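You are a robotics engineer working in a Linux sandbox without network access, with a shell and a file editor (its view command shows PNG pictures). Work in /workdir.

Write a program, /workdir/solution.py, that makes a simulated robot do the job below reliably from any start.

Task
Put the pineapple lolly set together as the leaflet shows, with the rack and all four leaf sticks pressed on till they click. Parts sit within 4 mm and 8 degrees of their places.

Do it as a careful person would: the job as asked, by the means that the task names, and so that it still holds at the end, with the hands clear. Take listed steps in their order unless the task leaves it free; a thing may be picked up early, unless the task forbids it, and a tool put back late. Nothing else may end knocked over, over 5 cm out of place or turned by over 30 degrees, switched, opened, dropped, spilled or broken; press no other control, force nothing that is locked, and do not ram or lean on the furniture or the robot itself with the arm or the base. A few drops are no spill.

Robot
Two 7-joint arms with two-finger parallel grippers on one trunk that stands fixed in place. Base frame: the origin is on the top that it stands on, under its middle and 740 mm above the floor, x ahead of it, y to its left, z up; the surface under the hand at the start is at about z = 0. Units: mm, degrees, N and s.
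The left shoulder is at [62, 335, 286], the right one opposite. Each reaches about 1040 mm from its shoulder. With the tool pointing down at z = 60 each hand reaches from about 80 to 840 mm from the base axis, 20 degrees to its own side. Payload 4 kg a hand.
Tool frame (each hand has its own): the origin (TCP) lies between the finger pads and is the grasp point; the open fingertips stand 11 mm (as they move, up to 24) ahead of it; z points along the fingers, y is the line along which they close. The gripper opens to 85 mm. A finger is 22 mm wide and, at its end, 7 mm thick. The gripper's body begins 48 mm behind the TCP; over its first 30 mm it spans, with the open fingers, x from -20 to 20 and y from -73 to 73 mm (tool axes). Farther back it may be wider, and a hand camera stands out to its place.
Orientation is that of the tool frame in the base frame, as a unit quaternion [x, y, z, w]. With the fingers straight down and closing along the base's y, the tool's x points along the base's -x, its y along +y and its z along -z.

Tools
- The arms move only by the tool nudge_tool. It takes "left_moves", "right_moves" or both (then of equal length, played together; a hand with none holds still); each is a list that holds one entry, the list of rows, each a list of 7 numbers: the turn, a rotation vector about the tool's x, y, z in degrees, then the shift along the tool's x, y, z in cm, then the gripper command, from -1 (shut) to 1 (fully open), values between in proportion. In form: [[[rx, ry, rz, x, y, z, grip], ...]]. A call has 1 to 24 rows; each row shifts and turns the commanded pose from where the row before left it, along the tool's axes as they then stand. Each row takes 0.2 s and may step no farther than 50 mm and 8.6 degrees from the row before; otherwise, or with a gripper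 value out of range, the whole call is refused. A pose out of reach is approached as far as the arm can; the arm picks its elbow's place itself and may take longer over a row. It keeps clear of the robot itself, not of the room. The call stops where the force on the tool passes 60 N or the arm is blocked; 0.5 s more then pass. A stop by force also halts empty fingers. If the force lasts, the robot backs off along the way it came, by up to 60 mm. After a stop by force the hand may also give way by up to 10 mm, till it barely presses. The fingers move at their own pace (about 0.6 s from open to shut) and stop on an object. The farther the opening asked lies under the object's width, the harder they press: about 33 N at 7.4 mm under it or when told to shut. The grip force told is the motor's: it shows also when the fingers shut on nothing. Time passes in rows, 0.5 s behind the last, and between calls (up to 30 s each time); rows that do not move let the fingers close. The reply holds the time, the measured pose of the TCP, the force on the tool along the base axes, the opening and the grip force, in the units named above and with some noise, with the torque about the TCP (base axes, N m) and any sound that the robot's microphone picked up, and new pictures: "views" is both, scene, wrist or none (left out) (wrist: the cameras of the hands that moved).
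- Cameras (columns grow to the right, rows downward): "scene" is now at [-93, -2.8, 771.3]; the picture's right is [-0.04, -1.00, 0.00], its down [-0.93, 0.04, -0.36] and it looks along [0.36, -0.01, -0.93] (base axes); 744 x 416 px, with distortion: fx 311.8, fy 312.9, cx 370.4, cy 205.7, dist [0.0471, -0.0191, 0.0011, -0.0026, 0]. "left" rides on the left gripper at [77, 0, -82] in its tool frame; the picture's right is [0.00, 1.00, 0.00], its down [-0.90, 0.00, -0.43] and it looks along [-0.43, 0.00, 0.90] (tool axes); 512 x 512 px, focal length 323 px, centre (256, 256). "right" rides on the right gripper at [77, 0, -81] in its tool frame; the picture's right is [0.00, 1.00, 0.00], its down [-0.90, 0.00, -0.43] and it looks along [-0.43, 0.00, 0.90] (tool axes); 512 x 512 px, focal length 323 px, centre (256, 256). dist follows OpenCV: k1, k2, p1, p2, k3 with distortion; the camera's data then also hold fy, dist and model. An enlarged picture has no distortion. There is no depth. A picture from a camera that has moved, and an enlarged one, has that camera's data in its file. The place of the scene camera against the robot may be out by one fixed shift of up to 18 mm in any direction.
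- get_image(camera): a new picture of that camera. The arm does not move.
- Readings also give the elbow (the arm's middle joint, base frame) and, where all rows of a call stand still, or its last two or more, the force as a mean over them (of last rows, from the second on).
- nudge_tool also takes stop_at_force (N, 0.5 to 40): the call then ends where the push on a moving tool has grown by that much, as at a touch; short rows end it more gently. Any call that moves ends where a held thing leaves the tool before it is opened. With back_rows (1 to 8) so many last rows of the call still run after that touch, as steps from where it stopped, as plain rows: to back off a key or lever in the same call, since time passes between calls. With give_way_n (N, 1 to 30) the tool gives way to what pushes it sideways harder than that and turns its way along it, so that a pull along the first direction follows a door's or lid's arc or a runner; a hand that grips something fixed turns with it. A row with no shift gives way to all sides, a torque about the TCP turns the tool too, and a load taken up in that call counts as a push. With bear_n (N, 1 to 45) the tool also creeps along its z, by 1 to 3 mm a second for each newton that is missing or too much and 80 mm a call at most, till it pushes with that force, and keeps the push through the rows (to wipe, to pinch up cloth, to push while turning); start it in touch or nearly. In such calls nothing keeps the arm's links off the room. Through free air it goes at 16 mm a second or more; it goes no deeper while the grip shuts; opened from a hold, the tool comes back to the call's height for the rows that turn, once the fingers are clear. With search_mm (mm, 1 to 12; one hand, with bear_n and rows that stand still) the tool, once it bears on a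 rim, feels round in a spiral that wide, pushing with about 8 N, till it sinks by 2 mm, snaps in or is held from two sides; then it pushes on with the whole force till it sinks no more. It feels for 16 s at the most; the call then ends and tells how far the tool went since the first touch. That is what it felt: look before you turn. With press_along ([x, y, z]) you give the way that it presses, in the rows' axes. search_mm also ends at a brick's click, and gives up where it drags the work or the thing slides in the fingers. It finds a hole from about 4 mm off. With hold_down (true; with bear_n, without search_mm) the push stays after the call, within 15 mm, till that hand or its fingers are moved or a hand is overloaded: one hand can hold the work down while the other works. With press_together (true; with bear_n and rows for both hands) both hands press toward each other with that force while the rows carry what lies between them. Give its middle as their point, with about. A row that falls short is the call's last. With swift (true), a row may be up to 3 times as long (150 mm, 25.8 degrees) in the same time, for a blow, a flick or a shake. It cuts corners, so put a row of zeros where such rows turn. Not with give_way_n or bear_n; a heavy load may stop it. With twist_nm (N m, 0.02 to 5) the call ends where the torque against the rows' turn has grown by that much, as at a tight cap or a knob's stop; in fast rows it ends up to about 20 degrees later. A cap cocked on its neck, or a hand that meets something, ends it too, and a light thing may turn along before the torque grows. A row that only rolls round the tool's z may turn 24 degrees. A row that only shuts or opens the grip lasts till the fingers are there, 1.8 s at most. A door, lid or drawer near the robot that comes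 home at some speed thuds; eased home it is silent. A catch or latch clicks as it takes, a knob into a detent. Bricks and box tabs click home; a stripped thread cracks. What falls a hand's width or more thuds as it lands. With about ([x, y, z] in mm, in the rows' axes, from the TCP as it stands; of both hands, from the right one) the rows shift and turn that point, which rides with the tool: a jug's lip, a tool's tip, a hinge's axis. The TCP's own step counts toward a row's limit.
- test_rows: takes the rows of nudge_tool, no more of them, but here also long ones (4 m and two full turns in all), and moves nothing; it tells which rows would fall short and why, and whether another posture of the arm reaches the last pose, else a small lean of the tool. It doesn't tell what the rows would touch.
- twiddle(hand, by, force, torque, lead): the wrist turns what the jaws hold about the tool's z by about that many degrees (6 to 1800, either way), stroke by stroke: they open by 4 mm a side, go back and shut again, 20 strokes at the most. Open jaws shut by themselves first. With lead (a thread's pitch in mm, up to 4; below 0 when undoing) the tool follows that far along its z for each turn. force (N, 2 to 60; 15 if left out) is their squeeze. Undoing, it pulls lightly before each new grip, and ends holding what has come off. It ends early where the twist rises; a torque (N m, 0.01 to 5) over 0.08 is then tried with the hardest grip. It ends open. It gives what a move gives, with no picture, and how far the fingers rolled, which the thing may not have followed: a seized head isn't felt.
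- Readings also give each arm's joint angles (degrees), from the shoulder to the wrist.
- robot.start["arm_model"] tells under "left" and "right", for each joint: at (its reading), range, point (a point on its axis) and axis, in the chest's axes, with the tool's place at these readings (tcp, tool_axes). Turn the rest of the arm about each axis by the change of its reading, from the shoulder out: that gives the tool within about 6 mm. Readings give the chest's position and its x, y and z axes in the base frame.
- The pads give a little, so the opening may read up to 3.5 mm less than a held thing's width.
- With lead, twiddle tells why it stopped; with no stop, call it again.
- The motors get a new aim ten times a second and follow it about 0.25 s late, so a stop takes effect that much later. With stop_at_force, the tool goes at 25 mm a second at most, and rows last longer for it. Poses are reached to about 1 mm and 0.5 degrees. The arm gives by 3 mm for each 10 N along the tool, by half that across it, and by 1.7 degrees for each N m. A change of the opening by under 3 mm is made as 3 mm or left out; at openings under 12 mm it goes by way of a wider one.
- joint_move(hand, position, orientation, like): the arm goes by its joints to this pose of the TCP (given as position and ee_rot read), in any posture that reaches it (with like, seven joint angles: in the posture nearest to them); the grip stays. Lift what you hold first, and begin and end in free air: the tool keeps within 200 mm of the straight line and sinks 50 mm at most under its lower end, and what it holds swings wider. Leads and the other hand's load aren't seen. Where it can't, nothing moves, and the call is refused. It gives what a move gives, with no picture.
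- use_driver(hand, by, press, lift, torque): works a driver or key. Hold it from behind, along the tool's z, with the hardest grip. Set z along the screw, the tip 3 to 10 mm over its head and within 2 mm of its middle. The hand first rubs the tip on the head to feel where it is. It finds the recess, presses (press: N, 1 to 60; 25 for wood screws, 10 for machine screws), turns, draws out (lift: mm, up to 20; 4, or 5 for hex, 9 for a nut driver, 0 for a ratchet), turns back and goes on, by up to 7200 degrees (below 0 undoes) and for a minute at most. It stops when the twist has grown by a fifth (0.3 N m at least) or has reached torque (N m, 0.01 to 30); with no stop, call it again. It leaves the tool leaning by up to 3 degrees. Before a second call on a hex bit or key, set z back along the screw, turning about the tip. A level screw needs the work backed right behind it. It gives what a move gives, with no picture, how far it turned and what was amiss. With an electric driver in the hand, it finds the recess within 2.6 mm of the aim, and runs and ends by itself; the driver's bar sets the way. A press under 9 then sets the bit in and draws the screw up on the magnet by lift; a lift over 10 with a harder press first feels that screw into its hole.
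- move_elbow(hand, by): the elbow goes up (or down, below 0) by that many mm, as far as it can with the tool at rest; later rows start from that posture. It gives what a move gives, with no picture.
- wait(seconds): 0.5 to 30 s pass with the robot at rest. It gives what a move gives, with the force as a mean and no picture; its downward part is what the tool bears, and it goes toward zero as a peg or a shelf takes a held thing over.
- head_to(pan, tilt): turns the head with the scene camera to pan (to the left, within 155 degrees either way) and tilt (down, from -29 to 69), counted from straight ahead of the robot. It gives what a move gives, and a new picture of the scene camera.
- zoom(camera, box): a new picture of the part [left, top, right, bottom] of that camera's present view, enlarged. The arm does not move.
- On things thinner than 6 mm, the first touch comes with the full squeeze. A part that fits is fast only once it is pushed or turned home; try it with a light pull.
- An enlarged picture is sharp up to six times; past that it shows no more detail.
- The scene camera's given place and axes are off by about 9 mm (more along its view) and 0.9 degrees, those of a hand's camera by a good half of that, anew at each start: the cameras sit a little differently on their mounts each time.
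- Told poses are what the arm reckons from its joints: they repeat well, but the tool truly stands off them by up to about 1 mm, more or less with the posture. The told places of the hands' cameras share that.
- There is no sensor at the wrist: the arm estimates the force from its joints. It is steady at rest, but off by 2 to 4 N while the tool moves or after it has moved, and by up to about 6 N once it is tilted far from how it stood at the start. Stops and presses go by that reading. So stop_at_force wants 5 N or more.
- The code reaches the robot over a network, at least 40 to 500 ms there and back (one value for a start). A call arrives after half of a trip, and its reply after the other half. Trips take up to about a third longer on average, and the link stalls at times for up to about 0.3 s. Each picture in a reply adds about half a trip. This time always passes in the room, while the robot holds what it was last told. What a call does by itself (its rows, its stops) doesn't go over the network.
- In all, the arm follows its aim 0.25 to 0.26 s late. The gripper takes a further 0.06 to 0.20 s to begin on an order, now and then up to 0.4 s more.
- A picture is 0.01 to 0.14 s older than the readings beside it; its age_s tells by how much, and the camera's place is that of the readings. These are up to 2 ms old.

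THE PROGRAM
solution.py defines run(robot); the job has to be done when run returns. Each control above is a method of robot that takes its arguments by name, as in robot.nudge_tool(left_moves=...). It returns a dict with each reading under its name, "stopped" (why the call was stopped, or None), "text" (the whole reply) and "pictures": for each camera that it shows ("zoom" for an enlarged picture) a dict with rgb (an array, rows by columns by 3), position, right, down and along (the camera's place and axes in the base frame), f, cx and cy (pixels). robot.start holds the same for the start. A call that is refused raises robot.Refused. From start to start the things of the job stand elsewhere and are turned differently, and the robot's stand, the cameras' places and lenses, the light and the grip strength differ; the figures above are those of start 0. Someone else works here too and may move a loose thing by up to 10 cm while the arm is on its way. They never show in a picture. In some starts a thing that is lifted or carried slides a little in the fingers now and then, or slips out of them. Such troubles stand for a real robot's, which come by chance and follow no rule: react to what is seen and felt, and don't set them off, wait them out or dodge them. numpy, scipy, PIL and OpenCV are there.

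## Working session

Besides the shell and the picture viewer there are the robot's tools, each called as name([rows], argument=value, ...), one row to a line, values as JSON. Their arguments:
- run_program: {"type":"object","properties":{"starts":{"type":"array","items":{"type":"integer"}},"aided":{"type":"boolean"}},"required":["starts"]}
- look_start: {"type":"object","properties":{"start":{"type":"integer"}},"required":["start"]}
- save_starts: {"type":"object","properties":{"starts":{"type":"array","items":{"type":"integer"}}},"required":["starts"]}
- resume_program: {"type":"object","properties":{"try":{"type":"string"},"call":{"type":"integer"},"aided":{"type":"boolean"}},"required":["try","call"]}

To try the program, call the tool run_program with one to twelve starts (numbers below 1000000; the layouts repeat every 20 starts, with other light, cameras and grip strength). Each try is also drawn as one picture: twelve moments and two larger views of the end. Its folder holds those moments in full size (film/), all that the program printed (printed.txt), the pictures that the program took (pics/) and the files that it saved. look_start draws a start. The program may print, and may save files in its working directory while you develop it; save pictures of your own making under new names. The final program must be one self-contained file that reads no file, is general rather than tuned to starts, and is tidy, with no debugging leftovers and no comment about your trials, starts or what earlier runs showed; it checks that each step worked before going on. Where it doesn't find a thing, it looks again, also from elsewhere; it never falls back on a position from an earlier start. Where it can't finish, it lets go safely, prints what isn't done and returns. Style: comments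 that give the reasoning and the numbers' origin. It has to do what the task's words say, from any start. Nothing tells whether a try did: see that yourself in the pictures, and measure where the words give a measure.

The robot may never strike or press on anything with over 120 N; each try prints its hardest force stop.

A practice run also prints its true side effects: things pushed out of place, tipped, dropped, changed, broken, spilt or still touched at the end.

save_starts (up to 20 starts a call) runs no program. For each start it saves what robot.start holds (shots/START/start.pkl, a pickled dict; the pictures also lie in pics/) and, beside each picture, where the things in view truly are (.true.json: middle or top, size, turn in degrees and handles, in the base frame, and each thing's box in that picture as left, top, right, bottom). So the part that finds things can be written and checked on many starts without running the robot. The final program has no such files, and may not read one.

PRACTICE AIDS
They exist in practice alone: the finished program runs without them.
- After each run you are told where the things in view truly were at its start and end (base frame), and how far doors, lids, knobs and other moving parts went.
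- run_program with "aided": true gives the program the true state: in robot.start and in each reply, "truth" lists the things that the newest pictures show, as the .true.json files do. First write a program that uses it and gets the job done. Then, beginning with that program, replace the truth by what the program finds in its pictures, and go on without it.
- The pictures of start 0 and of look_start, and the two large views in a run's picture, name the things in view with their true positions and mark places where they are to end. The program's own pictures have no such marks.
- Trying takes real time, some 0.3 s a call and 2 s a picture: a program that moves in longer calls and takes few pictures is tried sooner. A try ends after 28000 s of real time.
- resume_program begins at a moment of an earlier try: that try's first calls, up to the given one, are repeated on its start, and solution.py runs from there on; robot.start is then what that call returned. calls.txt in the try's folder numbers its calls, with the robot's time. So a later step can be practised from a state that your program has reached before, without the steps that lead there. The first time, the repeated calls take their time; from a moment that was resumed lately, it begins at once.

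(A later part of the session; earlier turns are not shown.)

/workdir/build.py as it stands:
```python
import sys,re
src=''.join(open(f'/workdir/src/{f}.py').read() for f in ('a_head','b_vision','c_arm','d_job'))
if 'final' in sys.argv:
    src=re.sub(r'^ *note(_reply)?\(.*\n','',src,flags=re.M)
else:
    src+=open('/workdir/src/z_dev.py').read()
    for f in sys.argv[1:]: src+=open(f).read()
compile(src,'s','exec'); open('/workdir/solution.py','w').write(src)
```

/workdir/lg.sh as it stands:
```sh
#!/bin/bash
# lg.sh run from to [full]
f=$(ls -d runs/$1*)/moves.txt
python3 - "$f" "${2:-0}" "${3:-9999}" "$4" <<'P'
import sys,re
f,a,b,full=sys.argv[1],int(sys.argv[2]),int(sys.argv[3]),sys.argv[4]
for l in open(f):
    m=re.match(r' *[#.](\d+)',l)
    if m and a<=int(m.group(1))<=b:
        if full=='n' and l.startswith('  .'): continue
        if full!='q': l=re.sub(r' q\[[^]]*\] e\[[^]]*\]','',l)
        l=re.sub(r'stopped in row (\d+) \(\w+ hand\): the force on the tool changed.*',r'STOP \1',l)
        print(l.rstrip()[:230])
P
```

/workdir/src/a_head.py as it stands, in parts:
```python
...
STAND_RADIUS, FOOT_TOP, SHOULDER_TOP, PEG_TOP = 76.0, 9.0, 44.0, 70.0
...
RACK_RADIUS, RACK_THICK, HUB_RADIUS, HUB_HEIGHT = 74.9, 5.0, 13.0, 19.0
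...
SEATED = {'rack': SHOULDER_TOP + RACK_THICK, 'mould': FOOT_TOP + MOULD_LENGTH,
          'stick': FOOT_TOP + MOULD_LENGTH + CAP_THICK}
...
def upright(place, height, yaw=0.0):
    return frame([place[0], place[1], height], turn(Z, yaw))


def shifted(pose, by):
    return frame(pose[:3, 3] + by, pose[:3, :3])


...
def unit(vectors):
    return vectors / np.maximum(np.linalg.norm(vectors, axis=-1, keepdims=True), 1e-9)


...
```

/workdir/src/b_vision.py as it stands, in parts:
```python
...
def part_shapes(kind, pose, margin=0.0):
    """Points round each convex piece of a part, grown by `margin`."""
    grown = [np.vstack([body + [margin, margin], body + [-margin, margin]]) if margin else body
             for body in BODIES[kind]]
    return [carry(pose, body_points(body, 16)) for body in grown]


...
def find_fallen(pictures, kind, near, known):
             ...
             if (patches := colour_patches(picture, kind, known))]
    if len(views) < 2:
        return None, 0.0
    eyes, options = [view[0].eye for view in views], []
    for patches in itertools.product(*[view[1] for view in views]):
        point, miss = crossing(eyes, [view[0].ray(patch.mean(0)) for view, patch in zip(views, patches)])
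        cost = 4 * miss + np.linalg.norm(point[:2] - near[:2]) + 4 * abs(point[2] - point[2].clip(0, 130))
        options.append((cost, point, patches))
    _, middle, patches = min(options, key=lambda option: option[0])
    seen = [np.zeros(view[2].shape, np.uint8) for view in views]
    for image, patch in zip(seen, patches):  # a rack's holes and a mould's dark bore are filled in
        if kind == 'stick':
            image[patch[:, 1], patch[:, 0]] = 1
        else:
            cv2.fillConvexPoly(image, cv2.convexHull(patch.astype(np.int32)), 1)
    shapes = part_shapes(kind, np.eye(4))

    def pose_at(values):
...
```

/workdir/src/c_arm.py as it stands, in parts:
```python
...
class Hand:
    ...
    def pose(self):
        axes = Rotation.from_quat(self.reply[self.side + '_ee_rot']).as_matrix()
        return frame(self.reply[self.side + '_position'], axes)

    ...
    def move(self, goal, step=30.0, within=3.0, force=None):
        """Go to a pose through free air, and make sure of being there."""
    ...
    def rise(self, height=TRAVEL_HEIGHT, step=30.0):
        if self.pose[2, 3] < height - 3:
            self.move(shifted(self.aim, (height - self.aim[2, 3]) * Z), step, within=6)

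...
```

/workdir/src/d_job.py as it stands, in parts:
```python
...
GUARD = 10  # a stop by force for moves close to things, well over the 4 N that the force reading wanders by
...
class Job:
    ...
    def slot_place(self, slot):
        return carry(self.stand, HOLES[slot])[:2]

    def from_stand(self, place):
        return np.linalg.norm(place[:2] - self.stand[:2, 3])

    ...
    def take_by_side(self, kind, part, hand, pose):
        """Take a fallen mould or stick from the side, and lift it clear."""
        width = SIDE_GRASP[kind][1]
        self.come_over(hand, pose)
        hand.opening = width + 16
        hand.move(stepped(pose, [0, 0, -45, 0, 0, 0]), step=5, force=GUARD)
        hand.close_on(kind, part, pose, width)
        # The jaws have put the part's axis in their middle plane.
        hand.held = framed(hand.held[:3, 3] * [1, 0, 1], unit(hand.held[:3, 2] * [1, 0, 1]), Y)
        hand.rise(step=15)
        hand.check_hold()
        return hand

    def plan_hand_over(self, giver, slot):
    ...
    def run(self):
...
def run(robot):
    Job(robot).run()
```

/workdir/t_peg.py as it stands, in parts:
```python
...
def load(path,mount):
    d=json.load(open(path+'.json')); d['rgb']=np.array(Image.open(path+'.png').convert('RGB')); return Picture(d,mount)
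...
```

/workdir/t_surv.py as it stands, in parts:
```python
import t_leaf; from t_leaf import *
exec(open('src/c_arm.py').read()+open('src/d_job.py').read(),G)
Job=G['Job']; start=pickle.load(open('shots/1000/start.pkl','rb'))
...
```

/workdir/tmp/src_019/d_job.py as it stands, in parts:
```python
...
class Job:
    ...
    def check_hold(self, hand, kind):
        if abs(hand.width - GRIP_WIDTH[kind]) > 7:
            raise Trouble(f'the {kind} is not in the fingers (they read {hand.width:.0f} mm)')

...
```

View /workdir/tmp/m.jpg

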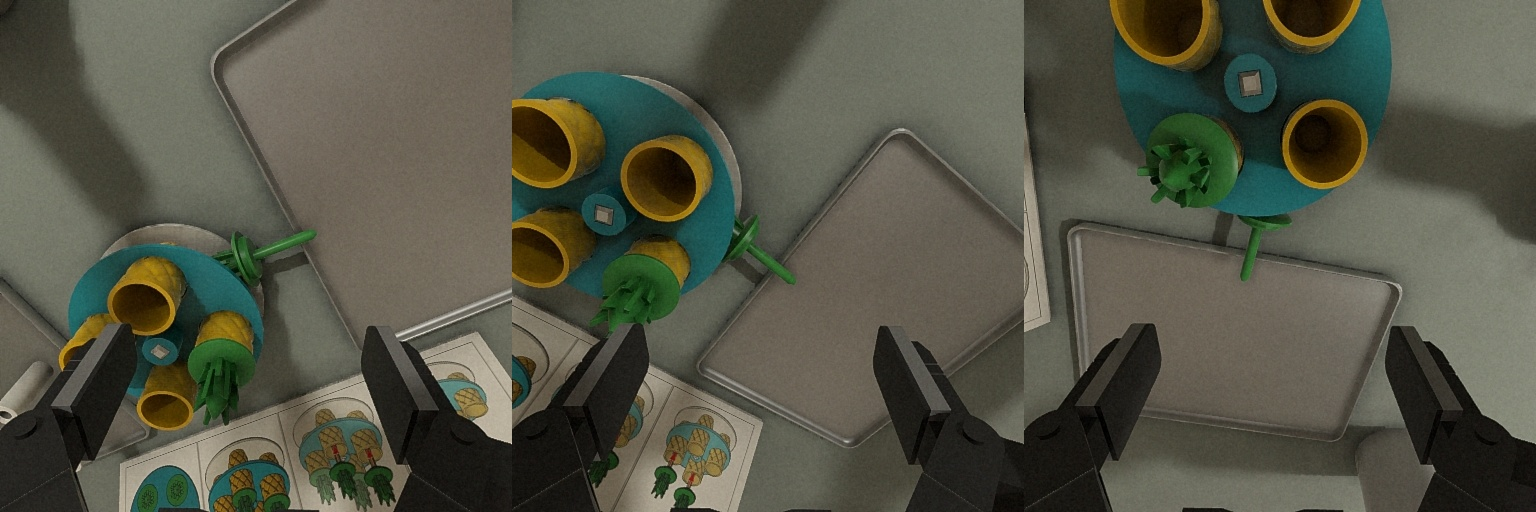

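```bash
cd /workdir && grep -n "mount" runs/048_start1135/moves.txt runs/047_start1135/moves.txt | cut -c1-250; grep -n "survey" runs/048_start1135/moves.txt | head -3 | cut -c1-400; cat src/z_dev.py; ls shots | head -50 | tr '\n' ' '; grep -n "def colour_patches" -A22 src/b_vision.py
```

```text
runs/048_start1135/moves.txt:25:#18 mount left [ 2.29 -2.44 -3.72  0.22 -0.2  -0.35] <[316.1  205.29   8.96] y14.9 t0.1> 0.25 ERR [ 1.1  0.3 -0. ] true yaw 15.0 tilt 0
runs/048_start1135/moves.txt:65:#53 mount right [ 2.96 -6.29 -9.96  0.38  0.08 -0.22] <[282.22 -19.8   49.42] y19.1 t0.1> 0.25 ERR [0.2 1.2 0.4] true yaw 19.0 tilt 0
runs/047_start1135/moves.txt:25:#18 mount left [ 2.5  -2.44 -3.9   0.21 -0.25 -0.33] <[316.09 205.32   9.15] y14.9 t0.0> 0.21 ERR [1.1 0.3 0.2] true yaw 15.0 tilt 0
runs/047_start1135/moves.txt:66:#54 mount right [  2.86  -6.55 -10.67   0.27   0.05   0.35] <[282.38 -20.    50.1 ] y18.5 t0.2> 0.25 ERR [0.4 1.  1.1] true yaw 19.0 tilt 0
12:#6 survey <[257.5 -17.5   9. ] y0.0 t0.0> <[412.  -2.   0.] y0.0 t0.0> rack:[[284.01 203.41]] mould:[[160.52 250.34] [161.87 161.17] [ 159.19 -204.14] [ 162.01 -293.61]] stick:[[ 330.42 -179.1 ] [ 333.97 -296.39] [ 253.44 -181.35] [ 257.7  -299.33]] 
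168:#128 survey <[282.09 -19.54   9.  ] y18.4 t0.0> <[444.  -2.   0.] y0.0 t0.0> rack:[] mould:[[ 195.19 -290.35]] stick:[[ 362.44 -177.12] [ 365.95 -294.55] [ 285.73 -179.51] [ 289.78 -297.37]] 
259:#194 survey <[281.25 -19.68   9.  ] y18.3 t0.0> <[444.  -2.   0.] y0.0 t0.0> rack:[] mould:[] stick:[[ 365.8  -294.66] [250.37  73.26] [ 290.13 -297.6 ]] 


# ---- development only
import time as _time
np.set_printoptions(precision=2, suppress=True, linewidth=250)
MODEL9={'left': {'at': [24.97, 38.03, -16.43, 45.22, 10.17, 97.68, 143.38], 'range': [[-175.0, 175.0], [-126.0, 126.0], [-175.0, 175.0], [2.0, 145.0], [-175.0, 175.0], [-117.0, 117.0], [-175.0, 175.0]], 'point': [[60.0, 330.0, -128.3], [62.3, 334.9, 0.0], [182.5, 285.9, 165.8], [296.1, 226.3, 332.6], [457.9, 98.1, 361.9], [542.0, 35.3, 376.2], [542.2, 35.0, 208.8]], 'axis': [[0.0, 0.0, -1.0], [0.4221, 0.9066, 0.0], [0.5585, -0.26, 0.7877], [0.6068, 0.7755, -0.1743], [0.7948, -0.5915, 0.1353], [0.597, 0.8023, 0.0007], [0.0018, -0.0005, -1.0]], 'slides': [False, False, False, False, False, False, False], 'tcp': [542.4, 35.0, 66.7], 'tool_axes': [[-1.0, 0.0005, -0.0018], [0.0005, 1.0, -0.0005], [0.0018, -0.0005, -1.0]]}, 'right': {'at': [-52.78, 45.38, -93.97, 102.79, 45.6, 83.83, 130.8], 'range': [[-175.0, 175.0], [-126.0, 126.0], [-175.0, 175.0], [2.0, 145.0], [-175.0, 175.0], [-117.0, 117.0], [-175.0, 175.0]], 'point': [[60.0, -330.0, -128.3], [55.7, -333.3, 0.0], [141.2, -456.4, 147.8], [228.7, -572.3, 300.1], [361.3, -412.3, 282.2], [430.1, -332.6, 270.8], [430.0, -332.5, 103.4]], 'axis': [[0.0, 0.0, 1.0], [0.7963, 0.6049, 0.0], [-0.4305, 0.5668, -0.7024], [-0.479, 0.5161, 0.7101], [-0.6507, -0.7517, 0.1075], [-0.7561, 0.6544, -0.0003], [-0.0003, 0.0002, 1.0]], 'slides': [False, False, False, False, False, False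, False], 'tcp': [430.1, -332.5, -38.7], 'tool_axes': [[-1.0, 0.0013, -0.0003], [0.0013, 1.0, -0.0002], [0.0003, -0.0002, -1.0]]}}
_S = {'truth': None, 'n': 0}
def _fmt(a):
    if isinstance(a, np.ndarray) and a.shape == (4, 4): return f"<{a[:3,3]} y{yaw_of(a):.1f} t{tilt_of(a):.1f}>"
    if isinstance(a, (float, np.floating)): return f"{a:.2f}"
    if isinstance(a, dict): return ' '.join(f"{k}:{_fmt(v)}" for k, v in a.items())
    if isinstance(a, (list, tuple)): return '[' + ' '.join(_fmt(v) for v in a) + ']'
    return str(a)
def note(*a):
    extra = ''
    poses = [p for p in a if isinstance(p, np.ndarray) and p.shape == (4, 4)]
    if _S['truth'] and poses and a[0] in ('held', 'standing', 'peg', 'seat', 'mount', 'lying'):
        name = {'rack': 'lolly rack', 'mould': 'lolly mould', 'stick': 'leaf stick'}.get(a[1] if isinstance(a[1], str) else '', 'lolly rack' if a[0] == 'mount' else 'lolly stand')
        c = [t for t in _S['truth'] if t['name'] == name]
        if c:
            mid = carry(poses[-1], {'lolly rack': 7, 'lolly mould': -36, 'leaf stick': -10.5, 'lolly stand': 26.5}[name] * Z)
            t = min(c, key=lambda t: np.linalg.norm(mid - t['centre']))
            extra = f"ERR {(mid - t['centre']).round(1)} true yaw {wrapped(t['yaw'], 90)} tilt {t['tilt']}"
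    print(f"#{_S['n']}", *[_fmt(x) for x in a], extra, file=_LOG, flush=True)
    if a[0] in ('trouble', 'done'): print(f"#{_S['n']}", *[_fmt(x) for x in a])
_LOG = open('moves.txt', 'w')
def note_reply(hand):
    r = hand.reply; s = hand.side
    extra = [t[:90] for t in r['text'].split('\n') if not t.startswith(('left_', 'right_', 'clock', 'chest', 'head', 'left joints', 'right joints', 'stops so'))]
    print(f"  .{_S['n']} {s[0]} t{r['clock']} {r[s+'_position']} y{yaw_of(hand.pose):.0f} q{np.round(r[s+'_joint angles']).astype(int).tolist()} e{np.round(r[s+'_elbow']).astype(int).tolist()} F{r[s+'_force']} w{r[s+'_width']}", *extra, file=_LOG, flush=True)
class _Spy:
    def __init__(s, robot): s._r = robot; s.start = dict(robot.start); s.start.setdefault('arm_model', MODEL9); s.Refused = robot.Refused
    def __getattr__(s, name):
        def call(**kw):
            _S['n'] += 1
            r = getattr(s._r, name)(**kw)
            if r.get('truth') and r.get('pictures'): _S['truth'] = r['truth']
            r.pop('truth', None)
            return r
        return call
_run = run
def run(robot):
    t = _time.time()
    try:
        _run(_Spy(robot))
        tr = robot.get_image(camera='scene').get('truth')
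        if tr:
            st = [t for t in tr if t['name'] == 'lolly rack'][0]; H = carry(upright(st['centre'], 0, st['yaw']), HOLES)
            print('#9999 END', [(t['name'][-5:], round(float(np.linalg.norm(H[:, :2] - t['centre'][:2], axis=1).min()), 1), t['centre'][2], t['tilt']) for t in tr if t['name'] in ('lolly mould', 'leaf stick')], file=_LOG, flush=True)
    except SystemExit: pass
    finally:
        log = f'real {_time.time() - t:.0f} s cpu {_time.process_time():.0f}'; print(log)
0 1 10 1000 1001 1002 1003 1004 1005 1006 1007 1008 1009 1010 1011 1012 1013 1014 1015 1016 1017 1018 1019 1020 1021 1022 1023 1024 1025 1026 1027 1028 1029 1030 1031 1032 1033 1034 1035 1036 1037 1038 1039 1040 1041 1042 1043 1044 1045 1046 399:def colour_patches(picture, kind, known):
400-    """The pixels of each patch of a part's colour on the table, leaving out those that the `known` shapes cover."""
401-    mask = cv2.morphologyEx(picture.mask[kind].astype(np.uint8), cv2.MORPH_CLOSE, np.ones((3, 3)))
402-    mask = cv2.morphologyEx(mask * ~picture.covered(known), cv2.MORPH_OPEN, np.ones((3, 3)))
403-    count, labels, stats, middles = cv2.connectedComponentsWithStats(mask)
404-    patches = []
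405-    for label in range(1, count):
406-        place = picture.at_height(middles[label], 30.0)
407-        area = stats[label, cv2.CC_STAT_AREA] * picture.pixel_size(place) ** 2
408-        # The smallest view of a part, a stick from the side, has about 1300 mm2. The table ends 650 to either side.
409-        if area > 400 and -50 < place[0] < 680 and abs(place[1]) < 680:
410-            patches.append(np.argwhere(labels == label)[:, ::-1])
411-    return patches
412-
413-
414-def crossing(eyes, rays):
415-    """The point nearest to several lines of sight, and the most that one of them misses it by."""
416-    across = [np.eye(3) - np.outer(ray, ray) for ray in rays]
417-    point = np.linalg.solve(sum(across) + 1e-6 * np.eye(3), sum(matrix @ eye for matrix, eye in zip(across, eyes)))
418-    return point, max(np.linalg.norm(matrix @ (point - eye)) for matrix, eye in zip(across, eyes))
419-
420-
421-def find_fallen(pictures, kind, near, known):
```

```bash
cd /workdir && python3 - <<'E'
import re
p='src/b_vision.py'; s=open(p).read()
old="""    _, middle, patches = min(options, key=lambda option: option[0])
"""
new=old+"""    if middle[2] < SEATED['rack']:  # the rack and the other parts reach higher, and may hide some of it
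        for picture, _, free in views:
            free &= sum(mask for other, mask in picture.mask.items() if other != kind) == 0
"""
assert old in s; open(p,'w').write(s.replace(old,new))
p='src/d_job.py'; s=open(p).read()
old="""        hand.rise(step=15)
        hand.check_hold()
        return hand
"""
new="""        # An end that lies under the rack is drawn out first, or it would lift the set.
        under = RACK_RADIUS + 4 - min(self.from_stand(point) for point in np.vstack(part_shapes(kind, part)))
        if self.rack_on and under > 0 and pose[2, 3] < SEATED['mould']:
            outward = unit(np.append((pose - self.stand)[:2, 3], 0))
            hand.move(shifted(hand.aim, under * outward + 2 * Z), step=5, force=GUARD)
"""+old
assert s.count(old)==1; open(p,'w').write(s.replace(old,new))
E
cat > tmp/res.py <<'E'

# ---- practice only: go on from a moment of an earlier try
def _run(robot):
    job = Job(robot)
    job.hands[0].mount, job.hands[1].mount = map(np.array, MOUNTS)
    job.stand, job.peg_seen, job.rack_on, job.slots = upright(STAND[:2], FOOT_TOP, STAND[2]), True, True, list(SLOTS)
    job.order = sorted(range(4), key=lambda each: -job.slot_place(each)[1])
    job.head_shift[:2] = SHIFT
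    job.holders = [np.array(h, float) for h in HOLDERS]
    job.troubles = 1
    job.run()
E
cat > tmp/r1.py <<'E'
MOUNTS=([2.29,-2.44,-3.72,.22,-.2,-.35],[2.96,-6.29,-9.96,.38,.08,-.22]); STAND=(281.9,-20.4,18.2); SLOTS=['stick','mould','mould','mould']; SHIFT=(32,1.9); HOLDERS=[(358,-186),(362,-306),(280,-188),(284,-308)]
E
python3 build.py tmp/res.py tmp/r1.py; python3 - <<'E'
import pickle,glob
s=pickle.load(open('/workdir/shots/15/start.pkl','rb')); print(s['arm_model']['left']['point'][0], s['chest position'])
s=pickle.load(open('/workdir/shots/9/start.pkl','rb')); print(s['arm_model']['left']['point'][0], s['chest position'])
E
```

```text
[60.0, 330.0, -128.3] [0.1, -0.0, 285.8]
[60.0, 330.0, -128.3] [0.2, 0.0, 286.0]
```

resume_program(try="048_start1135", call=192, aided=true)

```text
start 1135: the program ran to its end; ended at 513 s after 100 calls; force stops 0; side effects: none; picture: runs/049_start1135/film.png
truly, at the start (base frame, mm): lolly stand middle [282.0, -21.0, 35.0], turned -71.0 degrees; lolly mould middle [183.0, 250.0, 40.0], turned -90.0 degrees; lolly mould middle [183.0, 160.0, 40.0], turned -90.0 degrees; lolly mould middle [179.0, -206.0, 40.0], turned -88.0 degrees; lolly mould middle [181.0, -296.0, 40.0], turned -88.0 degrees; lolly rack middle [315.0, 205.0, 16.0], turned -75.0 degrees; leaf stick middle [358.0, -186.0, 56.0], turned -88.0 degrees; leaf stick middle [362.0, -306.0, 56.0], turned -88.0 degrees; leaf stick middle [280.0, -188.0, 56.0], turned -88.0 degrees; leaf stick middle [284.0, -308.0, 56.0], turned -88.0 degrees; leaflet middle [534.0, -5.0, 133.0], turned -90.0 degrees; baking tray middle [273.0, 205.0, 6.0], turned -90.0 degrees; baking tray middle [270.0, -249.0, 29.0], turned -88.0 degrees
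truly, at the end (base frame, mm): lolly stand middle [281.0, -20.0, 35.0], turned -72.0 degrees; lolly mould middle [303.0, 20.0, 45.0], turned -64.0 degrees; lolly mould middle [240.0, 0.0, 45.0], turned -121.0 degrees; lolly mould middle [322.0, -41.0, 45.0], turned -88.0 degrees; lolly mould middle [260.0, -60.0, 45.0], turned -15.0 degrees; lolly rack middle [281.0, -20.0, 56.0], turned -72.0 degrees; leaf stick middle [303.0, 20.0, 73.0], turned -60.0 degrees; leaf stick middle [322.0, -41.0, 73.0], turned -44.0 degrees; leaf stick middle [240.0, 0.0, 73.0], turned -30.0 degrees; leaf stick middle [260.0, -60.0, 73.0], turned 3.0 degrees; baking tray middle [270.0, -249.0, 29.0], turned -88.0 degrees; baking tray middle [273.0, 207.0, 6.0], turned -90.0 degrees
#99 done True [stick stick stick stick]
real 115 s cpu 3
```

```bash
cd /workdir && ./lg.sh 049_start1135 8 48 | cut -c1-200; cat > tmp/r1.py <<'E'
MOUNTS=([2.5,-2.44,-3.9,.21,-.25,-.33],[2.86,-6.55,-10.67,.27,.05,.35]); STAND=(282.6,-20.6,18.3); SLOTS=['stick','stick','mould','stick']; SHIFT=(32,1.9); HOLDERS=[(358,-186),(362,-306),(280,-188),(284,-308)]
E
python3 build.py tmp/res.py tmp/r1.py
```

```text
  .8 l t323.0 [316.6, 192.6, 233.1] y6 F[1.9, 1.1, 0.4] w85.2
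  .9 l t325.2 [274.4, -15.8, 206.4] y-33 F[0.5, 1.9, 0.9] w85.2
  .11 l t329.5 [274.2, -25.5, 206.4] y32 F[2.2, -0.9, 0.4] w85.2
  .13 l t333.7 [282.9, -29.6, 206.6] y96 F[1.0, 1.4, 0.6] w85.2
#14 set <[281.96 -20.5   49.61] y18.2 t0.0> 0.67
#14 inspect stick [ 1.17 -0.44 -0.39] 1.00 0.91
#14 inspect mould [-0.66 -0.4  -0.1 ] 0.97 0.95
#14 inspect mould [-0.24  1.02 -0.01] 0.94 0.90
#14 inspect mould [-0.56 -0.16 -0.4 ] 0.98 0.92
#14 inspected [stick mould mould mould] rack:[] mould:[] stick:[[ 366.03 -294.57] [250.24  73.75] [ 289.86 -297.5 ]]
  .15 l t338.4 [249.9, 73.5, 177.1] y-9 F[1.0, -2.5, 0.0] w85.2
#16 standing stick <[249.65  73.77  66.13] y-0.0 t0.0> 0.00 ERR [-15.3   4.8  32.6] true yaw -2.0 tilt 93
  .17 l t339.4 [250.0, 73.5, 177.0] y-9 F[1.0, -2.5, 0.1] w85.2
  .18 l t343.1 [242.6, 78.3, 165.8] y-29 F[0.7, 2.7, 1.1] w85.2
  .20 l t347.4 [243.2, 68.2, 166.1] y36 F[1.8, 2.7, 1.0] w85.2
  .22 l t351.6 [252.0, 65.0, 165.4] y101 F[-0.6, 0.5, 0.1] w85.2
#23 standing stick <[252.34  72.86  66.35] y0.0 t0.0> 0.00 ERR [-12.7   3.9  32.8] true yaw -2.0 tilt 93
#23 standing stick <[306.75  16.8   78.4 ] y-0.0 t0.0> 0.67 ERR [ 3.7 -3.2 -5.1] true yaw 30.0 tilt 0
#23 lying stick <[265.01  57.61  22.91] y-94.5 t92.5> 0.87 <[264.71  58.01  22.82] y-94.8 t93.3> 0.84 ERR [ 0.6 -0.5  0.4] true yaw -2.0 tilt 93
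  .24 l t361.2 [268.5, 105.5, 164.9] y-95 F[0.0, -0.3, 1.2] w85.2
  .25 l t365.0 [268.3, 104.5, 87.7] y-95 F[2.1, 1.2, 3.5] w23.1
  .26 l t367.4 [268.9, 106.4, 42.9] y-95 F[1.7, 1.3, 1.9] w23.1
  .27 l t368.6 [268.9, 106.4, 43.0] y-95 F[1.8, 1.2, 2.0] w8.1
  .28 l t370.9 [265.8, 140.7, 44.8] y-95 F[-0.3, -2.6, 0.2] w7.5
  .29 l t373.6 [264.7, 141.5, 200.9] y-95 F[0.3, 0.3, 0.1] w7.5
  .30 r t374.7 [360.0, -400.2, 259.6] y-57 F[1.3, 1.2, -1.1] w48.0
  .31 l t377.4 [297.9, 84.4, 204.1] y-87 F[-2.5, 1.3, -0.1] w7.5
  .32 l t380.6 [330.1, 27.3, 206.9] y-90 F[-3.2, 0.4, -0.6] w7.5
  .33 r t384.4 [344.8, -255.3, 290.1] y-115 F[1.3, -0.5, 0.1] w48.0
  .34 r t388.1 [329.9, -110.5, 320.9] y180 F[1.2, -0.3, -0.3] w48.0
  .35 r t391.1 [330.4, -69.7, 279.6] y180 F[1.7, 0.2, 0.7] w48.0
  .36 l t391.9 [330.0, 27.1, 207.1] y-90 F[-3.2, 0.4, -0.5] w7.5
#37 held stick <[ 1.51 -0.29 -0.34] y-0.0 t0.8> <[328.49 -20.06 229.97] y180.0 t44.5> 0.69 ERR [-0.4  0.3 -0.5] true yaw -37.0 tilt 44
  .38 r t394.3 [328.2, -42.0, 252.5] y-180 F[0.2, -0.2, 1.3] w48.0
  .39 r t396.0 [328.3, -42.2, 252.6] y180 F[-0.1, -0.1, 1.6] w24.4
  .40 l t397.2 [330.0, 27.1, 207.0] y-90 F[-3.5, 0.2, -0.3] w33.1
  .41 l t398.8 [330.0, 76.6, 256.4] y-90 F[-0.8, -0.5, 0.5] w33.1
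  .42 l t409.2 [360.0, 399.6, 259.7] y58 F[0.1, -0.8, -0.1] w33.1
  .43 r t412.6 [285.4, -20.8, 250.9] y-82 F[0.7, 0.2, -0.4] w24.4
  .44 r t415.9 [242.7, 1.0, 249.6] y17 F[1.0, -2.1, -0.5] w24.4
  .45 r t416.7 [242.7, 0.9, 249.4] y17 F[1.0, -2.1, -0.5] w24.4
  .46 r t417.6 [241.6, 0.8, 229.0] y17 F[1.3, -1.4, 0.1] w24.4
#47 held stick <[-0.59  0.92  0.24] y0.1 t1.6> <[240.77   1.61 197.58] y17.0 t1.7> 0.71 ERR [0.6 1.9 0.1] true yaw -30.0 tilt 1
#47 set <[281.49 -19.58  49.24] y18.3 t0.0> 0.67
#47 standing mould <[239.88   1.3   80.51] y0.0 t0.0> 0.86 ERR [ 0.9  1.3 -0.5] true yaw -31.0 tilt 0
  .48 r t418.8 [240.7, 1.5, 228.6] y17 F[1.8, -0.9, 0.0] w24.4
```

resume_program(try="047_start1135", call=285, aided=true)

```text
start 1135: the program ran to its end; ended at 802 s after 130 calls; force stops 0; side effects: none; picture: runs/050_start1135/film.png
truly, at the start (base frame, mm): lolly stand middle [282.0, -21.0, 35.0], turned -71.0 degrees; lolly mould middle [183.0, 250.0, 40.0], turned -90.0 degrees; lolly mould middle [183.0, 160.0, 40.0], turned -90.0 degrees; lolly mould middle [179.0, -206.0, 40.0], turned -88.0 degrees; lolly mould middle [181.0, -296.0, 40.0], turned -88.0 degrees; lolly rack middle [315.0, 205.0, 16.0], turned -75.0 degrees; leaf stick middle [358.0, -186.0, 56.0], turned -88.0 degrees; leaf stick middle [362.0, -306.0, 56.0], turned -88.0 degrees; leaf stick middle [280.0, -188.0, 56.0], turned -88.0 degrees; leaf stick middle [284.0, -308.0, 56.0], turned -88.0 degrees; leaflet middle [534.0, -5.0, 133.0], turned -90.0 degrees; baking tray middle [273.0, 205.0, 6.0], turned -90.0 degrees; baking tray middle [270.0, -249.0, 29.0], turned -88.0 degrees
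truly, at the end (base frame, mm): lolly stand middle [282.0, -20.0, 35.0], turned -71.0 degrees; lolly mould middle [302.0, 21.0, 45.0], turned -64.0 degrees; lolly mould middle [241.0, 1.0, 45.0], turned -97.0 degrees; lolly mould middle [323.0, -42.0, 45.0], turned -88.0 degrees; lolly mould middle [262.0, -62.0, 45.0], turned 130.0 degrees; lolly rack middle [282.0, -20.0, 56.0], turned -72.0 degrees; leaf stick middle [302.0, 21.0, 73.0], turned -60.0 degrees; leaf stick middle [323.0, -42.0, 73.0], turned -46.0 degrees; leaf stick middle [241.0, 1.0, 73.0], turned -26.0 degrees; leaf stick middle [262.0, -62.0, 73.0], turned -154.0 degrees; baking tray middle [270.0, -249.0, 29.0], turned -88.0 degrees; baking tray middle [273.0, 205.0, 6.0], turned -90.0 degrees
#27 trouble the fingers met something on their way to the stick
#60 trouble the fingers met something on their way to the stick
#129 done True [stick stick stick stick]
real 150 s cpu 7
```

```bash
cd /workdir && python3 build.py final && awk 'length>120' solution.py; grep -n "note\|TEST\|open(" solution.py; python3 -m pyflakes solution.py 2>&1 | head; cp solution.py tmp/solution_final_4.py; md5sum solution.py
```

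```text
python3.13: No module named pyflakes
4e38526fbc6d7175fd93cca8d8b589f2  solution.py
```

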